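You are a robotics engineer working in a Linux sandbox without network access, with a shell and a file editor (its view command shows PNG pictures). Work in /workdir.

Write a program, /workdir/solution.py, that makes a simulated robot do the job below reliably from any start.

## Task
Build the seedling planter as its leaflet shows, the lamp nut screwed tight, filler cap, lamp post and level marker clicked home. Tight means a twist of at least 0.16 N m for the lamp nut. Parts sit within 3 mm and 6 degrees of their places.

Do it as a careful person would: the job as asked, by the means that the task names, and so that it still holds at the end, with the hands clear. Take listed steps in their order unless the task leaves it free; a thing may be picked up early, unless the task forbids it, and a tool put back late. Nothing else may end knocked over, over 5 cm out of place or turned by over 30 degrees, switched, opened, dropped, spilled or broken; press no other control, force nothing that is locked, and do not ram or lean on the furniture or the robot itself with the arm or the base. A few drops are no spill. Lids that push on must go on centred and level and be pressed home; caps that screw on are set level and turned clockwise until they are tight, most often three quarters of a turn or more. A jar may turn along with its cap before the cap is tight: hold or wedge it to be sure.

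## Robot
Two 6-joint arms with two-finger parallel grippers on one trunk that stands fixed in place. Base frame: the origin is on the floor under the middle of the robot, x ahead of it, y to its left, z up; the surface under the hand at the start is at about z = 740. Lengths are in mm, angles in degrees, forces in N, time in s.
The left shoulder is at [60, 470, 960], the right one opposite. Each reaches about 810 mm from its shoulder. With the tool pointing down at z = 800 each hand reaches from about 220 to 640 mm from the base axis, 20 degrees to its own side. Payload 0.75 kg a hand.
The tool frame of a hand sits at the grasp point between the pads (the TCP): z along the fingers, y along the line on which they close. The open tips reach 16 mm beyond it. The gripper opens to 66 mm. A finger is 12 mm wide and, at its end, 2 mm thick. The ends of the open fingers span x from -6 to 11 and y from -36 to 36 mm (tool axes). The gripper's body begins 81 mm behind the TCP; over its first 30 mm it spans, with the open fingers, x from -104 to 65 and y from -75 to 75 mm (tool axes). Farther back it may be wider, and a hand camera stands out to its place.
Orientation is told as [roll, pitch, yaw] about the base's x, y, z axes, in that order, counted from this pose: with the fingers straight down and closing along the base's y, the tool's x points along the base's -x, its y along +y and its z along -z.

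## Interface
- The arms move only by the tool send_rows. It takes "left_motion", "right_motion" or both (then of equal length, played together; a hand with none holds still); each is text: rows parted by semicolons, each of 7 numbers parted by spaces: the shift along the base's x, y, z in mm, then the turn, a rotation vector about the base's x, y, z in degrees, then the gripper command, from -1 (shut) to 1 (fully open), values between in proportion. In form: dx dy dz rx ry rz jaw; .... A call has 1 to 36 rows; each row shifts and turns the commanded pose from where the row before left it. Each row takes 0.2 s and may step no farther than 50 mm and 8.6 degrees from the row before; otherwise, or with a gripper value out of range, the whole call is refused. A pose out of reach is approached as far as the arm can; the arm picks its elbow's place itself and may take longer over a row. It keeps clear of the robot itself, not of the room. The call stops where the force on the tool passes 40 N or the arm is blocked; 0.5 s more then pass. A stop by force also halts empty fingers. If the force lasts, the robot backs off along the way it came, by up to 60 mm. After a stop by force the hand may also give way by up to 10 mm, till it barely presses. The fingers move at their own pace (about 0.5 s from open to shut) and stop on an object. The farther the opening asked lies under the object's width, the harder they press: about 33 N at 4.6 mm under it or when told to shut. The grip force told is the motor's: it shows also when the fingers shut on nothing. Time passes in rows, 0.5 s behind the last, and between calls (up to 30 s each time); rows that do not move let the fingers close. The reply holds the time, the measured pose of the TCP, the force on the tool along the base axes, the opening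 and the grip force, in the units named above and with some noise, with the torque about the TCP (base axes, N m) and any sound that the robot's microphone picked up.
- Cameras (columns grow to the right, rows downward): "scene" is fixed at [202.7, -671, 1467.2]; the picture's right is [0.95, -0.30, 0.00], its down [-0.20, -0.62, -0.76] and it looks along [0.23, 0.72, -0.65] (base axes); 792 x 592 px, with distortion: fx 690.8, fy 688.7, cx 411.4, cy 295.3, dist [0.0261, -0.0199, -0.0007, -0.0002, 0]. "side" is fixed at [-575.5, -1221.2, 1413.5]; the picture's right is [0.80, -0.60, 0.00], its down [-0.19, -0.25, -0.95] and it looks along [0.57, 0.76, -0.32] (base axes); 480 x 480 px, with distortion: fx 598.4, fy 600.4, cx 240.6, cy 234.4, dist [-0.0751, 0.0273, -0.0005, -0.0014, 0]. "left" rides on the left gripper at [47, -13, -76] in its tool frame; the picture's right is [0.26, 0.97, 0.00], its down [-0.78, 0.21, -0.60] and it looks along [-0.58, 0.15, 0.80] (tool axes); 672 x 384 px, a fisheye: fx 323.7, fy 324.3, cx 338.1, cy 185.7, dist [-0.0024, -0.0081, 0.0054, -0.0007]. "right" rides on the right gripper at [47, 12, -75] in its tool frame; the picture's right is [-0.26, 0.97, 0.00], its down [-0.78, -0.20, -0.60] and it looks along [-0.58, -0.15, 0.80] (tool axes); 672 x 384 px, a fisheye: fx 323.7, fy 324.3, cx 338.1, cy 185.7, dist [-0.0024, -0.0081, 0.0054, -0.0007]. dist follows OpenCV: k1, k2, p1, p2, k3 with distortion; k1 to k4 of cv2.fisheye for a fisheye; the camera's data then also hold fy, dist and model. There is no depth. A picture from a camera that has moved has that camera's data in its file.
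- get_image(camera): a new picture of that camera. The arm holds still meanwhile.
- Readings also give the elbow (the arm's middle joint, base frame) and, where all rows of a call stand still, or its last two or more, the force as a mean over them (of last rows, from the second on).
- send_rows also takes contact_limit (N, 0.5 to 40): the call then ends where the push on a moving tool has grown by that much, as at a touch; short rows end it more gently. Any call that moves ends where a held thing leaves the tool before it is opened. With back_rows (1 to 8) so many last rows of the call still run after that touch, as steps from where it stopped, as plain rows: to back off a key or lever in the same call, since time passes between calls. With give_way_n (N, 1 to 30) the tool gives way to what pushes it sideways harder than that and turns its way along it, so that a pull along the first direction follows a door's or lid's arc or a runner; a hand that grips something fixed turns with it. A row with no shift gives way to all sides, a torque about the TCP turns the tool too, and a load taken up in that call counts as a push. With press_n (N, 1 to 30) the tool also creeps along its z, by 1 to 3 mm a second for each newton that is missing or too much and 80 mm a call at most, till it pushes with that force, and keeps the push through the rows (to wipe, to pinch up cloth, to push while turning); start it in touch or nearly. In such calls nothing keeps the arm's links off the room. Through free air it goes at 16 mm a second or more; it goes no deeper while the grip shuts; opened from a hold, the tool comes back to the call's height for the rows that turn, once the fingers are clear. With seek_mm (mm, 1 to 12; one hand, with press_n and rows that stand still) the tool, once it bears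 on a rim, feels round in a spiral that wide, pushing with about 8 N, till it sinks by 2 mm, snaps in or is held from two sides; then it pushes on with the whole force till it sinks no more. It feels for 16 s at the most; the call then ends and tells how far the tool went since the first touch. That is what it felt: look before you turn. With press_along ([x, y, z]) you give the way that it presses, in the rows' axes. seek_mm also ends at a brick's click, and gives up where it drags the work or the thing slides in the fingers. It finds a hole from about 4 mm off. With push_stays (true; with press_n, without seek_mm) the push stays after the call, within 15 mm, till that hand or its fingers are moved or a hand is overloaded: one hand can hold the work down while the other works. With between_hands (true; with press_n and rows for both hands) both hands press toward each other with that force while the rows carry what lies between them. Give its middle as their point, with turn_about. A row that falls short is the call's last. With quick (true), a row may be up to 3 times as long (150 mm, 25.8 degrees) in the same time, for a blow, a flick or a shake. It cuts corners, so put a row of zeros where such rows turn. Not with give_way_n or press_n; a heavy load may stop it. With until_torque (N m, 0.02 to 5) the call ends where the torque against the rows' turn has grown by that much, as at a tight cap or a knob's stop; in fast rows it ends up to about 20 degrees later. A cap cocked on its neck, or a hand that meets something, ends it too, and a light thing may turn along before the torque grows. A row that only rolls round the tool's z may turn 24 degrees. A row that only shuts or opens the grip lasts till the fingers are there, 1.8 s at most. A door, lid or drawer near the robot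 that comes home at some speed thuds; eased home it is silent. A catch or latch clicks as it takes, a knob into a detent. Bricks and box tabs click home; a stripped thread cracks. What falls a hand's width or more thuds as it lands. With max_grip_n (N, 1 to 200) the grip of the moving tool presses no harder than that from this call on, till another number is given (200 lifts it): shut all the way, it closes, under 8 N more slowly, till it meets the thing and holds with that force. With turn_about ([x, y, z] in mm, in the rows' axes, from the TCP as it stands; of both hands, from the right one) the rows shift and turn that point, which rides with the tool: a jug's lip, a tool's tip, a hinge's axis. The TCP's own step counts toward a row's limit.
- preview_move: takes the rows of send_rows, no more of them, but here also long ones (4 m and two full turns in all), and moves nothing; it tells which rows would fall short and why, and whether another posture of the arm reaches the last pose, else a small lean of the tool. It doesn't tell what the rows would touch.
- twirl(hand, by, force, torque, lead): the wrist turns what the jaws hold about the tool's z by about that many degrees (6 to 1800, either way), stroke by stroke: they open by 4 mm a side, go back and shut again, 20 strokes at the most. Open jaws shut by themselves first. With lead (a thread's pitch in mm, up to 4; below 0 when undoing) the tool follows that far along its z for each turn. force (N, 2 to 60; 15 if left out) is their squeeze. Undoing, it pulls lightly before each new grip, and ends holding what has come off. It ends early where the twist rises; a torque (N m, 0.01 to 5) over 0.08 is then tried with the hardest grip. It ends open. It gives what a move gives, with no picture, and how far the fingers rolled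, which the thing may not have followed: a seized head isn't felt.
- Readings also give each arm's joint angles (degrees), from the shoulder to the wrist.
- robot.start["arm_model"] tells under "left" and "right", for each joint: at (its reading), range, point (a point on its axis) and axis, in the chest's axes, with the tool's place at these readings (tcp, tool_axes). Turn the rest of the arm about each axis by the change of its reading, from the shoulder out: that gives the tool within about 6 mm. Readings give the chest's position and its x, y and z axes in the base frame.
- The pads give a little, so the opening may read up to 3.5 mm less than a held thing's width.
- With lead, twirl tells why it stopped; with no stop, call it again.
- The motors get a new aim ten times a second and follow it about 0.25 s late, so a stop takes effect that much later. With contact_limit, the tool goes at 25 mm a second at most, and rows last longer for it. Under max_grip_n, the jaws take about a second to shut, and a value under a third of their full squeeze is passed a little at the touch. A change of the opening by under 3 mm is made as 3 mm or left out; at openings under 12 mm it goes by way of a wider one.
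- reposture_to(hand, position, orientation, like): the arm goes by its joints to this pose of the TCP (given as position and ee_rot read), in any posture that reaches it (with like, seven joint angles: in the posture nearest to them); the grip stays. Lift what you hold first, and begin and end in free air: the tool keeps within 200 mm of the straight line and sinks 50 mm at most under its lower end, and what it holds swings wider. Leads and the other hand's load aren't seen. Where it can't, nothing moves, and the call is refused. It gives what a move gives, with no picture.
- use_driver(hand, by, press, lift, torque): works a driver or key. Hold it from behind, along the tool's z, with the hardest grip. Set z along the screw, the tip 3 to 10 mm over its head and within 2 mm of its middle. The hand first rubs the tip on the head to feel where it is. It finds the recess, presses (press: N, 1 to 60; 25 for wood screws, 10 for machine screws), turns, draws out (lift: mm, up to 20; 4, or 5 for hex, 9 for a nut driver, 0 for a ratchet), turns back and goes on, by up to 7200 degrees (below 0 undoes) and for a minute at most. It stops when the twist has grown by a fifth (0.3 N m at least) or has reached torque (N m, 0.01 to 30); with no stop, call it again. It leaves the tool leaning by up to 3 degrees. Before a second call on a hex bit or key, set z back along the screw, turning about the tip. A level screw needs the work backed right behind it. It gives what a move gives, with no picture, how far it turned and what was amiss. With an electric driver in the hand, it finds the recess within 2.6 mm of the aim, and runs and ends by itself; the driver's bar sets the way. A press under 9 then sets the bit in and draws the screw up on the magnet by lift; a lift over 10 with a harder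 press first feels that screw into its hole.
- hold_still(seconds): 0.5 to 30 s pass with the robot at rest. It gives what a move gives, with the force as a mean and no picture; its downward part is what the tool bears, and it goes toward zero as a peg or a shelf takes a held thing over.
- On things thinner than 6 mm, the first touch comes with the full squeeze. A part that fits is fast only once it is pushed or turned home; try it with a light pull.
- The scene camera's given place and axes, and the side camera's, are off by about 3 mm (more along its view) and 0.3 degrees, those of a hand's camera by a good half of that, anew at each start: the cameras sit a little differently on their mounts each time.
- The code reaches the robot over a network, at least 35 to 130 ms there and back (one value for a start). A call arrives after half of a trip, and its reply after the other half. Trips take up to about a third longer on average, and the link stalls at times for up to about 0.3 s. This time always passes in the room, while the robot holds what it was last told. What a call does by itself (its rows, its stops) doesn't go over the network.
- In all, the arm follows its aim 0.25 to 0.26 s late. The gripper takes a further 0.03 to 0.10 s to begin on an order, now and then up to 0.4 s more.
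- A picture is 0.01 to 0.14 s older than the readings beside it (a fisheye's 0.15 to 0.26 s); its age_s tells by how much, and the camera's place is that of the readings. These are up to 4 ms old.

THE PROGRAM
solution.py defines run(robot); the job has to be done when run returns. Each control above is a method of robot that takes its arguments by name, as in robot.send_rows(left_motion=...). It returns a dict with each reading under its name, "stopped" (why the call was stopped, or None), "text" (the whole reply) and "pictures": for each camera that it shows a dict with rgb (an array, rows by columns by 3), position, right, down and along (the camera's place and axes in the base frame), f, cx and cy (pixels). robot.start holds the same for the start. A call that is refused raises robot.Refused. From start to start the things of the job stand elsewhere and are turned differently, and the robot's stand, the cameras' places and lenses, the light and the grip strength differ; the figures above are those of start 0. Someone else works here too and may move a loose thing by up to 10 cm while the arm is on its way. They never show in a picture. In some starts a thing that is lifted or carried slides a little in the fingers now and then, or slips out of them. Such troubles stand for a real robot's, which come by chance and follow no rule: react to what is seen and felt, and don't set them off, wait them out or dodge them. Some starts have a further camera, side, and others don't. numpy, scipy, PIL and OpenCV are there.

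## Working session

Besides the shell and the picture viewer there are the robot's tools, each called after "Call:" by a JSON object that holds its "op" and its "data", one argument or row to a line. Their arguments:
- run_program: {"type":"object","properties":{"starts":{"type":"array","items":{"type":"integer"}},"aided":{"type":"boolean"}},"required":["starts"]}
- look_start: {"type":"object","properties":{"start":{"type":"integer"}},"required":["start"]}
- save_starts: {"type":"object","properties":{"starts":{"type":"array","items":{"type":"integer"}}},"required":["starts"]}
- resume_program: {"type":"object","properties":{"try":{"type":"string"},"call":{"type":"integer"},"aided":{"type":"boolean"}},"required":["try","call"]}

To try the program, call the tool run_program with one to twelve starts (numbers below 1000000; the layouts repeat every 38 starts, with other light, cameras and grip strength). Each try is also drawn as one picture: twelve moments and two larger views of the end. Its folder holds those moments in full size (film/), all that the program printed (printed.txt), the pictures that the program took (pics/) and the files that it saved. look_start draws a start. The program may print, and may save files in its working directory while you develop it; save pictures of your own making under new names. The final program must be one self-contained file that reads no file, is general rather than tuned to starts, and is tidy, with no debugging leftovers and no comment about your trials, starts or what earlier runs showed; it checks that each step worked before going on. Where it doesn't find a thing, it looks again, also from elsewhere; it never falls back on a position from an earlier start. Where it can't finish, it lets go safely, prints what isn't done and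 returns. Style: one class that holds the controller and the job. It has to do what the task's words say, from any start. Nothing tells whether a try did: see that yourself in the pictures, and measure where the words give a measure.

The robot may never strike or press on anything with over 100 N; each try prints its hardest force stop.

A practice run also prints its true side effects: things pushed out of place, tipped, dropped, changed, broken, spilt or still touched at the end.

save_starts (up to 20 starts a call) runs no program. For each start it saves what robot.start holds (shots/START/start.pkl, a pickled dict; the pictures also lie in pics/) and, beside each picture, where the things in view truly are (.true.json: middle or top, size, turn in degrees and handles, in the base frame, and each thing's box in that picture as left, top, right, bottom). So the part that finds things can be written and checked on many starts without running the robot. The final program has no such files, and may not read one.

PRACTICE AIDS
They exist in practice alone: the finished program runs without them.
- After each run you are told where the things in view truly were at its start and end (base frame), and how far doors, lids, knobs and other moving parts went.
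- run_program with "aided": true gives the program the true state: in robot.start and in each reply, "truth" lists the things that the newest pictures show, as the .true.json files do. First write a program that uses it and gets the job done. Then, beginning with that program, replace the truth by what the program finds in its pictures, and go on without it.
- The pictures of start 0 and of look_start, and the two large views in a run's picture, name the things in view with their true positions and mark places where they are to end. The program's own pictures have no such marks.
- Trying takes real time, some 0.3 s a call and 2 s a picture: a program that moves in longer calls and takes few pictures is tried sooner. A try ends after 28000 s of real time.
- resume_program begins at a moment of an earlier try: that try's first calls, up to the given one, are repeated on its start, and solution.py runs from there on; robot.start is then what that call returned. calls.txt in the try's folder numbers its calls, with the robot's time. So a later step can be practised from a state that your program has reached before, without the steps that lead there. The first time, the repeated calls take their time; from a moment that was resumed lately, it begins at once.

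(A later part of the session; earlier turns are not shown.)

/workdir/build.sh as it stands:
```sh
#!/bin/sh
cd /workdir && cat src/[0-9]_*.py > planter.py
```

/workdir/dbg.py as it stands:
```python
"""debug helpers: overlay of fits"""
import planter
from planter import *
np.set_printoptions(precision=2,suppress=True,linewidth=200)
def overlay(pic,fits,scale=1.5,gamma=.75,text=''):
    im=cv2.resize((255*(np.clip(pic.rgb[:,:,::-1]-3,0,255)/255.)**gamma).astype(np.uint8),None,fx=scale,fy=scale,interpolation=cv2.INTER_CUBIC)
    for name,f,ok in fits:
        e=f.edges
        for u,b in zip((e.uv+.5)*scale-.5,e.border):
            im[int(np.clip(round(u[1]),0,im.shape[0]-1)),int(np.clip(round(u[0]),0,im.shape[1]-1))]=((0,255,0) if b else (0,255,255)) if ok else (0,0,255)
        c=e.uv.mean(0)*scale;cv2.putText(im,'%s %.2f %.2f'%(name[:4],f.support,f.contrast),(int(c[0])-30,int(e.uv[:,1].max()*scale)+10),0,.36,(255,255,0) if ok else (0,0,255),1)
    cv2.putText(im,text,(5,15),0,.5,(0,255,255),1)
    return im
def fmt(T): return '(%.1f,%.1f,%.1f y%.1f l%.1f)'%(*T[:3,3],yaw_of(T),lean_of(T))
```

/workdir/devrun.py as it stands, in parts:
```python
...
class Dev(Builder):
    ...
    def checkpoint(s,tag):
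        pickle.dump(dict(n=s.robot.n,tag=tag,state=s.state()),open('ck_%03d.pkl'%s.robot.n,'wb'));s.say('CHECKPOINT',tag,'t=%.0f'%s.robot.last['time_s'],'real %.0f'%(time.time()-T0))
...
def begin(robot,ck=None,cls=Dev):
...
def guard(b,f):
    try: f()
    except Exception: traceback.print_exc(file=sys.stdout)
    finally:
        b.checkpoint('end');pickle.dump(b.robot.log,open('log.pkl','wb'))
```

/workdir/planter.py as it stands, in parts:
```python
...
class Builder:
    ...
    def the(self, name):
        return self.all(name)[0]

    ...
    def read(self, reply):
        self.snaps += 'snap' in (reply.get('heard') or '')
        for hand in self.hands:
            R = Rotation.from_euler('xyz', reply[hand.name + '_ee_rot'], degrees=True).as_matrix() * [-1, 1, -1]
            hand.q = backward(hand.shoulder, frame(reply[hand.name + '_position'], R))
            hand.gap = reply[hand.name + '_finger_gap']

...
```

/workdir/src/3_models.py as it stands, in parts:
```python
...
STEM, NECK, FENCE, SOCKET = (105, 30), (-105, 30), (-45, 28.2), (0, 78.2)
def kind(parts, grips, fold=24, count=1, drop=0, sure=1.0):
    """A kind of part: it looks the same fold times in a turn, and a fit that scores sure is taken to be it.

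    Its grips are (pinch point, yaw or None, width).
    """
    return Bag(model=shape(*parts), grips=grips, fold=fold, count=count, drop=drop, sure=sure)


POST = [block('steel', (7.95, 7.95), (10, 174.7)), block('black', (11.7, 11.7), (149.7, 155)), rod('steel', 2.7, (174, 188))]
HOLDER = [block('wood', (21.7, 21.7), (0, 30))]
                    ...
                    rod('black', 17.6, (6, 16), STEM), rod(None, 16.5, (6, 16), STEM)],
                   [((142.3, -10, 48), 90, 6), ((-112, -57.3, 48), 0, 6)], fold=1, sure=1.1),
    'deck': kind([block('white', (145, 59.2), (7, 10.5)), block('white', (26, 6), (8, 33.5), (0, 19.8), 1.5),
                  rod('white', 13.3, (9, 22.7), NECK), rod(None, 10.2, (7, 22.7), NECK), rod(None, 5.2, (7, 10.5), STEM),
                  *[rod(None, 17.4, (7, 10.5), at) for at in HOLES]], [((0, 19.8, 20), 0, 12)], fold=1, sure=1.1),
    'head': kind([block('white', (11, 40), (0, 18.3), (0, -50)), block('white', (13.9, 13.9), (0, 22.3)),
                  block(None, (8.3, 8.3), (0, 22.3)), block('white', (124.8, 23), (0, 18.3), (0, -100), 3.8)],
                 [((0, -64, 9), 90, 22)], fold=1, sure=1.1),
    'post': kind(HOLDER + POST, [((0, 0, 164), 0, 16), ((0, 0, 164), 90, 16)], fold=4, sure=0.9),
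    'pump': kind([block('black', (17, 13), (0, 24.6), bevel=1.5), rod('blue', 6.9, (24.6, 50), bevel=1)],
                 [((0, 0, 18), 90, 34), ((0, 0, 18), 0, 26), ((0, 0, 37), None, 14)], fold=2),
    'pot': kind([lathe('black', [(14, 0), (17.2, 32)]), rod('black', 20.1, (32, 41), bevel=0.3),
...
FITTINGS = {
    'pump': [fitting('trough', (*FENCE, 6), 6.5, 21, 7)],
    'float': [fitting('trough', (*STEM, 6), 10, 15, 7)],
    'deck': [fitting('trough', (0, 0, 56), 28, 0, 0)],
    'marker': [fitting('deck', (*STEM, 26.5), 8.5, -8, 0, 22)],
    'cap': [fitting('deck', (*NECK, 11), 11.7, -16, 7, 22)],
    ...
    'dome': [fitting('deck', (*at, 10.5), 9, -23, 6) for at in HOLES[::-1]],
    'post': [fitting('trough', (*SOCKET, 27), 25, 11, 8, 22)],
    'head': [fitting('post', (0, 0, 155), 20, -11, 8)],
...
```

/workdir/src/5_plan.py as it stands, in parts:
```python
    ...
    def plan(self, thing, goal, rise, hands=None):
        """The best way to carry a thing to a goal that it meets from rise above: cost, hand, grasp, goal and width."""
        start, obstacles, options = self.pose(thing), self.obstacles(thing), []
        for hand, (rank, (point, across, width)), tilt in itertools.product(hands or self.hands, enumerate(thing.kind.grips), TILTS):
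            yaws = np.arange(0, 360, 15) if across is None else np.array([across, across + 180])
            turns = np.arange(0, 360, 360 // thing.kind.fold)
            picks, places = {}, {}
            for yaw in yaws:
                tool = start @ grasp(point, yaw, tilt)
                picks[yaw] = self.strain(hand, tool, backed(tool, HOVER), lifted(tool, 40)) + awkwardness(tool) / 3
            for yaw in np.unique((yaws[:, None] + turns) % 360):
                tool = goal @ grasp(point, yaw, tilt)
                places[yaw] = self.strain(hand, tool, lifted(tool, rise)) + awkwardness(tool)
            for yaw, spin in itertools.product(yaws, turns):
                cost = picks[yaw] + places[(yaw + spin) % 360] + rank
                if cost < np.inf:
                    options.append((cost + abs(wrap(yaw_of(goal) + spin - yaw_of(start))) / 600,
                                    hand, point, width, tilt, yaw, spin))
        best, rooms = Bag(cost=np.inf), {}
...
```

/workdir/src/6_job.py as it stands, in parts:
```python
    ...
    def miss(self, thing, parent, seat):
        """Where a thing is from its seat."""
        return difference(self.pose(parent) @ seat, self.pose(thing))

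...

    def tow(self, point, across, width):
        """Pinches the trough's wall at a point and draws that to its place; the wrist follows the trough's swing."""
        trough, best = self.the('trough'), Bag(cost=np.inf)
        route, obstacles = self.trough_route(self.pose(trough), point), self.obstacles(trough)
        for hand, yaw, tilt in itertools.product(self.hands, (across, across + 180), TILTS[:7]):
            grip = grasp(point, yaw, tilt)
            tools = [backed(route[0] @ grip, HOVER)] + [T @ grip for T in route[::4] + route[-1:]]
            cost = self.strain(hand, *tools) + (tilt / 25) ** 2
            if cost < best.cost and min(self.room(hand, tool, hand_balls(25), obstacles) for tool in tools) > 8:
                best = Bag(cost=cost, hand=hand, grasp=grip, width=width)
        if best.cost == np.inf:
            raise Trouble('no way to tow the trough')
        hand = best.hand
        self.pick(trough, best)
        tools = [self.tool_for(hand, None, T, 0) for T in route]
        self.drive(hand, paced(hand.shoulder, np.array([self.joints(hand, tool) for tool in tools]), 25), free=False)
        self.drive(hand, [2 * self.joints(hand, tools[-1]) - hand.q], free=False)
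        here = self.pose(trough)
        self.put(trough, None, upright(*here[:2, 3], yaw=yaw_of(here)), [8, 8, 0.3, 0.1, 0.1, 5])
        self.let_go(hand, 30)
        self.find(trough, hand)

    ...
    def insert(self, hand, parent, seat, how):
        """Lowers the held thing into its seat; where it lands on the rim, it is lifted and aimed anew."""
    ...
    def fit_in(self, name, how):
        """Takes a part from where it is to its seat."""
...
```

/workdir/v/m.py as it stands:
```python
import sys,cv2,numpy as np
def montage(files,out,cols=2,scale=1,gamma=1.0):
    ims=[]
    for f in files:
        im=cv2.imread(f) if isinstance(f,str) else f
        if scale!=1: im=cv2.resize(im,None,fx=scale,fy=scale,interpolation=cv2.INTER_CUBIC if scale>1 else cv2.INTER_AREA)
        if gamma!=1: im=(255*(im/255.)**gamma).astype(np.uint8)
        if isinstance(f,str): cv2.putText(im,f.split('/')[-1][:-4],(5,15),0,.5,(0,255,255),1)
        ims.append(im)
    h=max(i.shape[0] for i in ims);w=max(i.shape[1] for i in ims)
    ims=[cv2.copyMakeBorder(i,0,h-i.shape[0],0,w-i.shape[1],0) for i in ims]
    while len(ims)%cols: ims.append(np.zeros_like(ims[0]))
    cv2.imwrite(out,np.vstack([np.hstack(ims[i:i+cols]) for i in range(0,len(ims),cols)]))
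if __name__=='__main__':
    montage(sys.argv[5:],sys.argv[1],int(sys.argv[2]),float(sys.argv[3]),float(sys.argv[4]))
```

```bash
cd /workdir && R=$(ls -d runs/* | tail -1); head -32 $R/printed.txt | cut -c1-200; python v/m.py v/a.png 3 0.62 1 $(ls $R/ov/*.jpg | head -9)
```

```text
#467  look r post[0.92/0.83/64] d=[ 0.3 -0.6  0.3  0.   0.1  0.5] trough[0.36/0.71/72] d=[ 0.1 -0.1  0.  -0.   0.   0.1]
#467  miss post [ 0.3 -0.5  0.4  0.   0.1  0.4]
#468    drive r 6 mv [ -8.4  11.7 -34.3  18.4  25.  -19.8] err [ 0.02 -0.11 -0.07  0.09  0.02  0.12] tcp [-0.5  0.3  1.4] 
#469  look r post[0.94/0.81/71] d=[ 0.6  0.6 -0.6  0.1 -0.2 -0.2] deck[1.00/0.99/66] d=[ 0.6  0.   0.  -0.   0.  -0.1]
#469  miss post [ 0.2  0.  -0.3  0.1 -0.1  0.2]
#470    drive r 13 mv [-19.   -1.9   7.9  27.2   0.8  42.6] err [ 0.04 -0.17  0.36 -0.06  0.09 -0.23] tcp [-1.4 -0.8 -0.5] 
#471  look r post[0.73/0.75/79] d=[ 0.1  0.4 -0.6  0.   0.  -0. ] deck[1.00/0.98/63] d=[-0.2  0.4  0.  -0.   0.  -0.1]
#471  miss post [ 0.2  0.1 -0.8  0.2 -0.1  0.2]
#471 CHECKPOINT postseen t=832 real 72
#471 PICK head (528.3,-290.5,740.1 y179.5 l0.0) right cost 0.4 tilt 10 [ 23.  47. -14.  12.  52. 109.]
#472    drive r 31 mv [-14.4  10.2  20.6  -4.  -32.5 190.5] err [ 0.12 -0.17  0.26 -0.27 -0.51  0.24] tcp [0.4 0.3 0.2] 
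#473  look r head[0.98/0.87/169] d=[ 0.3 -0.5 -0.   0.   0.   0.1]
#474    drive r 4 mv [ 0.4  3.2 -0.1  0.6 -2.7 -0.6] err [ 0.08 -0.13  0.14 -0.05 -0.01  0.09] tcp [-0.7  0.3  0.5] 
#475    drive r 4 mv [ 0.3  2.4 -0.5  0.3 -1.9 -0.2] err [ 0.03 -0.05  0.06 -0.02  0.01  0.01] tcp [-0.3  0.1  0.2] 
#476    drive r 1 mv [ 0.   0.4 -0.1  0.1 -0.3 -0. ] err [ 0.01 -0.03  0.08 -0.01 -0.03 -0.02] tcp [-0.3 -0.  -0.1] 
#477  grip 0 gap 21.2 F 33.2
#478    drive r 3 mv [-0.  -2.4 -0.1 -0.3  2.4  0.6] err [ 0.1   0.28 -0.02 -0.13  0.07  0.15] tcp [-1.2  0.1 -2.6] C F[1.8, 0.9, -8.3] gap 21.2
#479  look r head[0.88/0.82/135] d=[ 0.3  1.4  0.1 -0.  -0.4  0. ]
#480    drive r 17 mv [ 29.1  -1.5 -36.   -5.   32.8  35.6] err [ 0.18  0.04  0.05 -0.19 -0.18  0.28] tcp [-0.7  1.1 -0.6] 
#481  look r head[0.84/0.74/129] d=[ 0.5 -0.1 -0.1 -0.1 -0.1  0.1] !post[] d=[0. 0. 0. 0. 0. 0.]
Traceback (most recent call last):
  File "/workdir/devrun.py", line 75, in guard
    try: f()
         ~^^
  File "solution.py", line 13, in f
    t=b.the(n);how=FITTINGS[n][0];b.fit_in(n,how);b.miss(t,t.parent,how.seat);b.checkpoint(n)
                                  ~~~~~~~~^^^^^^^
  File "/workdir/planter.py", line 1410, in fit_in
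    self.insert(hand, parent, seat, how)
    ~~~~~~~~~~~^^^^^^^^^^^^^^^^^^^^^^^^^
  File "/workdir/planter.py", line 1359, in insert
    self.aim_held(hand, parent)
```

View /workdir/v/a.png

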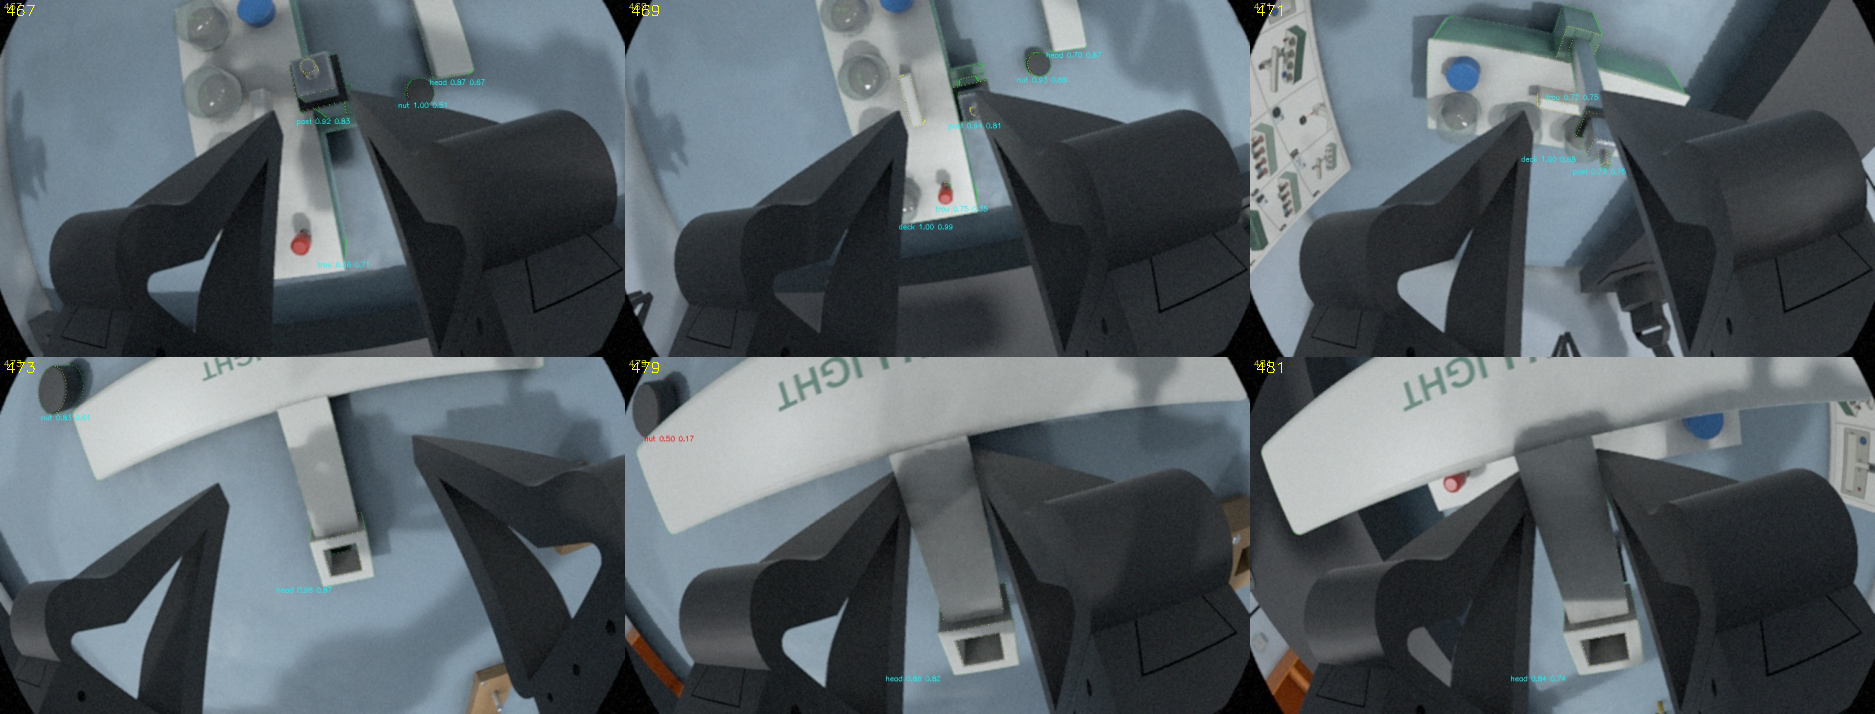

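```bash
cd /workdir && python - <<'E'
p='src/3_models.py';s=open(p).read()
s=s.replace("Its grips are (pinch point, yaw or None, width).","Its grips, the best first, are (pinch point, the tool's possible yaws, width).")
s=s.replace("POST = [block","ANY, ALONG, ACROSS = range(0, 360, 15), (0, 180), (90, 270)\nPOST = [block")
s=s.replace("[((142.3, -10, 48), 90, 6), ((-112, -57.3, 48), 0, 6)]","[((142.3, -10, 48), ACROSS, 6), ((-112, -57.3, 48), ALONG, 6)]")
s=s.replace("[((0, 19.8, 20), 0, 12)]","[((0, 19.8, 20), ALONG, 12)]")
s=s.replace("[((0, -64, 9), 90, 22)]","[((0, 0, 11), [270], 28), ((0, 0, 11), [90], 28)]")
s=s.replace("[((0, 0, 164), 0, 16), ((0, 0, 164), 90, 16)]","[((0, 0, 164), ALONG + ACROSS, 16)]")
s=s.replace("[((0, 0, 18), 90, 34), ((0, 0, 18), 0, 26),","[((0, 0, 18), ACROSS, 34), ((0, 0, 18), ALONG, 26),")
import re
s=re.sub(r"\), None, (\d+)\)",r"), ANY, \1)",s)
s=s.replace("(*SOCKET, 27), 25,","(*SOCKET, 26.5), 25.5,")
open(p,'w').write(s)
p='src/5_plan.py';s=open(p).read()
s=s.replace("(rank, (point, across, width))","(rank, (point, yaws, width))").replace("            yaws = np.arange(0, 360, 15) if across is None else np.array([across, across + 180])\n","")
s=s.replace("np.unique((yaws[:, None] + turns) % 360)","np.unique(np.add.outer(yaws, turns) % 360)")
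open(p,'w').write(s)
p='src/6_job.py';s=open(p).read()
s=s.replace("def tow(self, point, across, width)","def tow(self, point, yaws, width)").replace("(across, across + 180)","yaws")
open(p,'w').write(s)
E
./build.sh; cat > solution.py <<'E'
import sys;sys.path.insert(0,'/workdir')
from devrun import *
def run(robot):
    b=begin(robot,'/workdir/runs/020_start1/ck_471.pkl');b.verbose=2
    def f():
        for n in ('head',):
            t=b.the(n);how=FITTINGS[n][0];b.fit_in(n,how);b.miss(t,t.parent,how.seat);b.checkpoint(n)
    guard(b,f)
E
```

```text
(no output)
```

Call:
{"op": "resume_program", "data": {
  "try": "020_start1",
  "call": 471,
  "aided": true
}}

```text
start 1: the program ran to its end; ended at 864 s after 21 calls; force stops 0; side effects: none; picture: runs/021_start1/film.png
truly, at the start (base frame, mm): planter trough middle [574.0, 36.0, 771.0], turned -99.0 degrees; water pump middle [397.0, 163.0, 765.0], turned -114.0 degrees; level float middle [413.0, 79.0, 782.0], turned -77.0 degrees; planter deck middle [548.0, 278.0, 757.0], turned 5.0 degrees; net pot middle [342.0, 301.0, 760.0], turned -106.0 degrees; seedling plug middle [372.0, 385.0, 770.0], turned -111.0 degrees; grow dome middle [338.0, -269.0, 760.0], turned -130.0 degrees; net pot middle [489.0, 405.0, 760.0], turned -110.0 degrees; seedling plug middle [528.0, 489.0, 770.0], turned -38.0 degrees; grow dome middle [416.0, -371.0, 760.0], turned -126.0 degrees; net pot middle [596.0, 399.0, 760.0], turned -66.0 degrees; seedling plug middle [607.0, 509.0, 770.0], turned -2.0 degrees; grow dome middle [567.0, -377.0, 760.0], turned -73.0 degrees; net pot middle [777.0, 364.0, 760.0], turned -95.0 degrees; seedling plug middle [694.0, 472.0, 770.0], turned 53.0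 degrees; grow dome middle [752.0, -351.0, 760.0], turned -87.0 degrees
truly, at the end (base frame, mm): planter trough middle [397.0, 4.0, 771.0], turned 179.0 degrees; level float middle [291.0, -6.0, 788.0], turned -78.0 degrees; planter deck middle [397.0, 23.0, 813.0], turned 179.0 degrees; net pot middle [291.0, 47.0, 794.0], turned -106.0 degrees; seedling plug middle [292.0, 47.0, 806.0], turned -111.0 degrees; grow dome middle [291.0, 47.0, 826.0], turned -131.0 degrees; net pot middle [361.0, 47.0, 794.0], turned -106.0 degrees; seedling plug middle [361.0, 47.0, 806.0], turned -35.0 degrees; grow dome middle [361.0, 47.0, 826.0], turned -154.0 degrees; net pot middle [431.0, 44.0, 794.0], turned -68.0 degrees; seedling plug middle [431.0, 43.0, 806.0], turned -2.0 degrees; grow dome middle [432.0, 44.0, 826.0], turned -91.0 degrees; net pot middle [503.0, 43.0, 794.0], turned -111.0 degrees; seedling plug middle [504.0, 42.0, 806.0], turned 67.0 degrees; grow dome middle [503.0, 43.0, 826.0], turned -23.0 degrees; grow lamp middle [396.0, -1.0, 930.0], turned 180.0 degrees
[ 0.06 -0.01  0.15  0.13  0.36 -0.08] tcp [-2.3  0.1 -0.6] 
#475    drive r 4 mv [-0.1  2.1  0.  -0.1 -2.6  0.1] err [ 0.07  0.    0.04  0.07  0.05 -0.15] tcp [-0.7  0.6 -0.2] 
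#476    drive r 1 mv [-0.1  0.3 -0.  -0.1 -0.4  0.2] err [ 0.05 -0.12  0.08 -0.13 -0.45  0.24] tcp [1.3 0.6 0.8] 
#477    drive r 1 mv [-0.1  0.1 -0.1  0.1  0.5 -0.2] err [ 0.06  0.06  0.03 -0.14 -0.36  0.25] tcp [ 0.7  0.4 -0.6] 
#478    drive r 1 mv [-0.1 -0.1 -0.   0.1  0.4 -0.2] err [ 0.02 -0.   -0.02  0.01  0.02  0.02] tcp [-0.1  0.2  0.1] 
#479  grip 0 gap 27.4 F 32.5
#480    drive r 3 mv [ 0.  -2.4 -0.2  0.   2.6 -0. ] err [ 0.02  0.11  0.24 -0.08 -0.22  0.09] tcp [-1.  -0.4 -2. ] C F[7.6, 4.0, -8.9] gap 27.4
#481  look r head[0.92/0.58/90] d=[ 0.1 -0.4 -0.1 -0.   0.   0.2]
#482    drive r 17 mv [ 29.9  -4.6 -30.5   0.3  35.   30.2] err [ 0.02  0.36 -0.06  0.08 -0.18 -0.08] tcp [ 0.2  1.  -3.1] 
#483  look r head[0.82/0.61/56] d=[ 0.5 -0.1 -0.5  0.  -0.   0.1] post[0.94/0.85/67] d=[-0.4  0.1  0.1  0.   0.1 -0.1]
#484    drive r 4 mv [  0.4  -9.   16.9  -1.2 -16.    0.9] err [ 0.    0.14 -0.42 -0.03  0.31 -0.07] tcp [0.4 0.4 0.9] 
#485    drive r 3 mv [-0.   0.4  1.5  0.  -1.2  0.1] err [ 0.05 -0.3  -0.52 -0.12  0.07 -0.11] tcp [1.1 1.5 5.7] C F[7.9, 9.0, 16.9] gap 27.4
#485  miss head [ 1.   0.7 20.3 -5.6  5.8  0.2]
#486    drive r 4 mv [-0.1  0.7 -0.5 -0.  -0.3  0.1] err [ 0.14  0.35 -0.42  0.01  0.65  0.2 ] tcp [-1.4  0.4 -1.2] C F[-13.7, -15.6, -5.2] gap 27.4
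#486  miss head [-0.5 -1.  15.2 -5.2  5.5 -0.1]
#487    drive r 2 mv [-0.3  2.6 -4.4  0.5  4.6 -0.5] err [ 0.12 -0.32  0.51 -0.04 -0.31 -0.07] tcp [-1.3 -0.1  0.2] C F[-10.0, -13.6, -4.4] gap 27.4
#487  miss head [ 0.1 -0.3 13.9 -3.3  3.5  0.2]
#488    drive r 3 mv [-0.3  5.3 -8.7  0.8  8.9 -0.2] err [ 0.02 -0.   -0.24  0.05  0.1  -0.17] tcp [0.  0.7 1.3] C F[-12.1, -14.1, -3.8] gap 27.4
#488  miss head [ 0.5  0.1 12.1  0.4 -0.3  0.2]
#489    drive r 4 mv [-0.   0.   3.  -0.1 -3.1  0.2] err [-0.01  0.12 -0.7   0.08  0.37  0.06] tcp [0.7 1.1 2.6] C F[10.8, 15.1, 13.8] gap 27.4
#489  miss head [-0.2 -0.5 -1.4  0.2 -0.2 -0.1]
#490  grip 37 gap 37.4 F 0.1
#491    drive r 5 mv [ 0.   0.4 -9.4 -0.   8.9 -0. ] err [ 0.01 -0.09  0.38 -0.18 -0.04  0.21] tcp [-0.2 -1.1 -1.1] C F[-15.7, -18.8, -7.7] gap 37.4
#492  look r head[0.94/0.91/87] d=[0.3 0.6 0.3 2.6 0.2 0.5] post[0.97/0.00/29] d=[-0.1  0.2  0.1  0.  -0.   0.1]
#492  miss head [0.4 0.5 0.2 2.5 0.2 0.4]
#492 CHECKPOINT head t=864 real 74
#492 CHECKPOINT end t=864 real 74
```

```bash
cd /workdir && R=$(ls -d runs/* | tail -1); head -12 $R/printed.txt | cut -c1-200; python v/m.py v/a.png 2 0.9 1 $(ls $R/ov/*.jpg | head -4)
```

```text
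#471 PICK head (528.3,-290.5,740.1 y179.5 l0.0) right cost 0.0 tilt 0 [ 21.  45. -11.   1.  54. -66.]
#472    drive r 11 mv [-15.6   8.8  21.9 -15.  -29.   14.7] err [-0.11 -0.28  0.13  0.12 -0.5   0.04] tcp [1.8 0.  1.9] 
#473  look r head[1.00/0.69/144] d=[0.7 0.2 0.  0.  0.  0.1]
#474    drive r 4 mv [ 0.2  3.   0.9 -0.1 -3.1 -0. ] err [ 0.06 -0.01  0.15  0.13  0.36 -0.08] tcp [-2.3  0.1 -0.6] 
#475    drive r 4 mv [-0.1  2.1  0.  -0.1 -2.6  0.1] err [ 0.07  0.    0.04  0.07  0.05 -0.15] tcp [-0.7  0.6 -0.2] 
#476    drive r 1 mv [-0.1  0.3 -0.  -0.1 -0.4  0.2] err [ 0.05 -0.12  0.08 -0.13 -0.45  0.24] tcp [1.3 0.6 0.8] 
#477    drive r 1 mv [-0.1  0.1 -0.1  0.1  0.5 -0.2] err [ 0.06  0.06  0.03 -0.14 -0.36  0.25] tcp [ 0.7  0.4 -0.6] 
#478    drive r 1 mv [-0.1 -0.1 -0.   0.1  0.4 -0.2] err [ 0.02 -0.   -0.02  0.01  0.02  0.02] tcp [-0.1  0.2  0.1] 
#479  grip 0 gap 27.4 F 32.5
#480    drive r 3 mv [ 0.  -2.4 -0.2  0.   2.6 -0. ] err [ 0.02  0.11  0.24 -0.08 -0.22  0.09] tcp [-1.  -0.4 -2. ] C F[7.6, 4.0, -8.9] gap 27.4
#481  look r head[0.92/0.58/90] d=[ 0.1 -0.4 -0.1 -0.   0.   0.2]
#482    drive r 17 mv [ 29.9  -4.6 -30.5   0.3  35.   30.2] err [ 0.02  0.36 -0.06  0.08 -0.18 -0.08] tcp [ 0.2  1.  -3.1] 
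```

View /workdir/v/a.png

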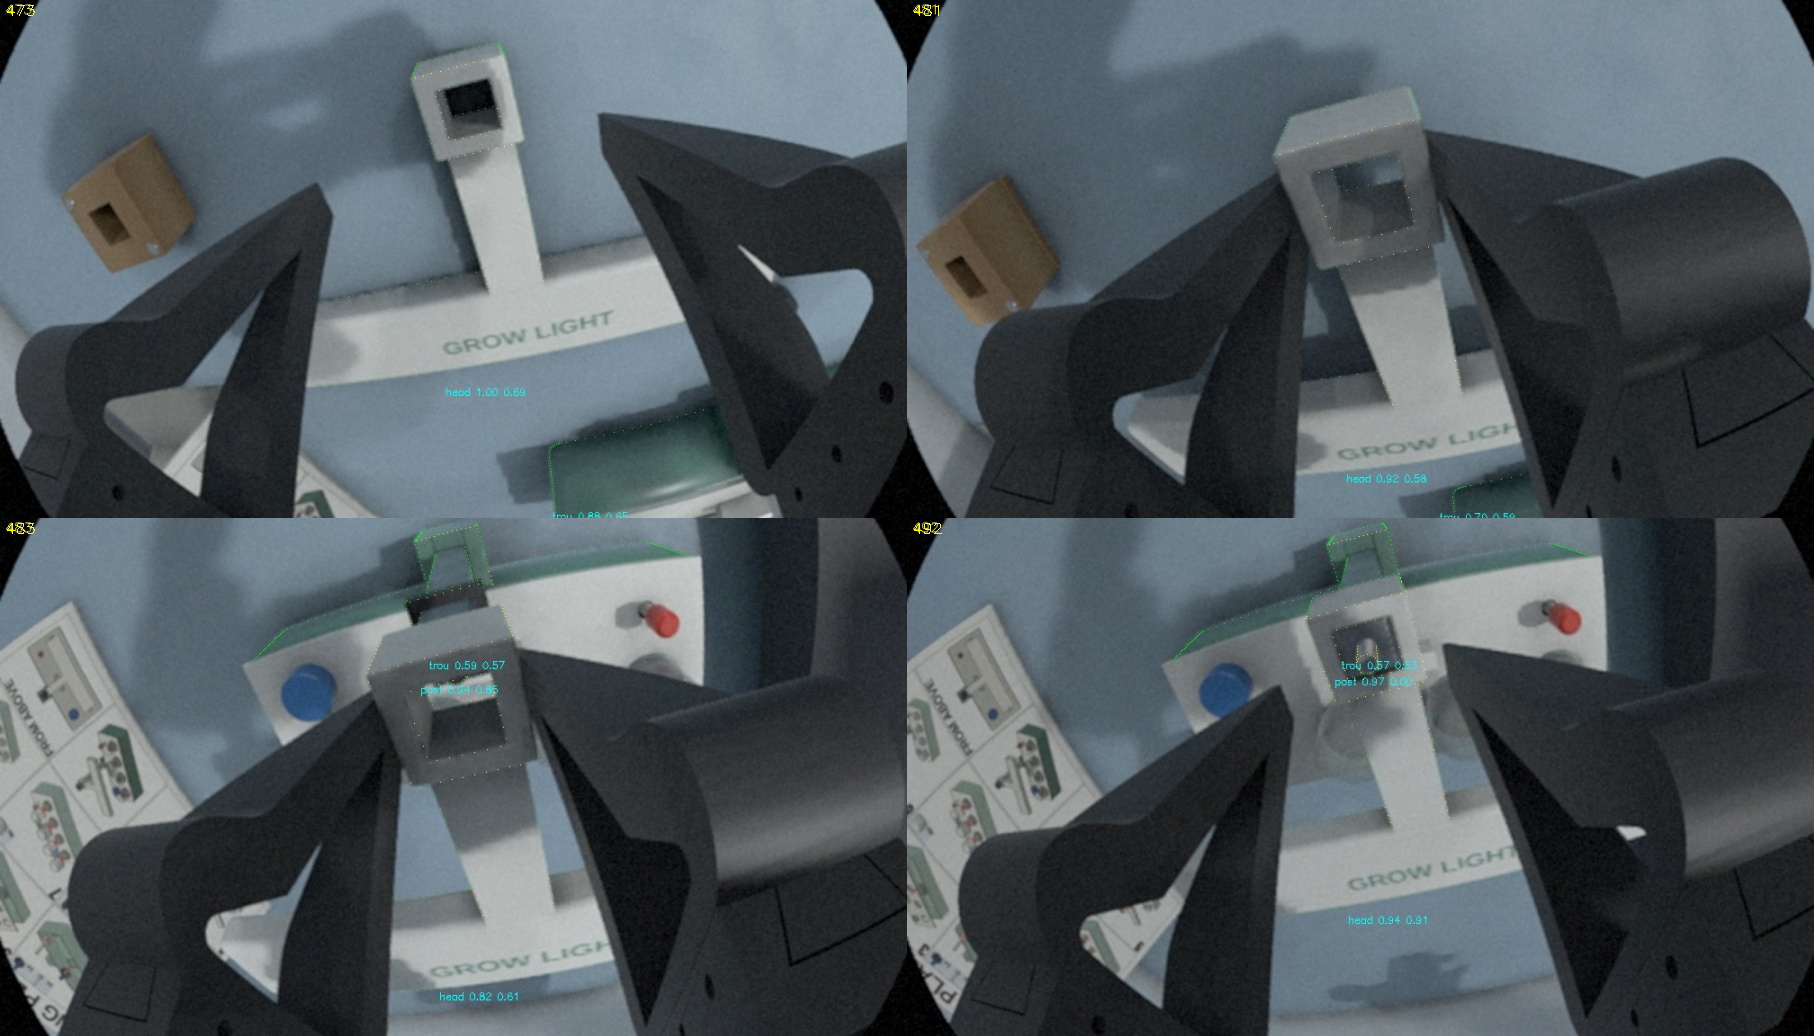

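```bash
cd /workdir && ls && wc -l src/*.py
```

```text
__pycache__
ba.py
build.sh
dbg.py
dev.py
devrun.py
geo.py
geo_old.py
kin.py
models.py
pics
planter.py
runs
shots
solution.py
src
start0
v
vis.py
  243 src/1_geo.py
  257 src/2_eye.py
  196 src/3_models.py
  303 src/4_class.py
  143 src/5_plan.py
  284 src/6_job.py
 1426 total
```

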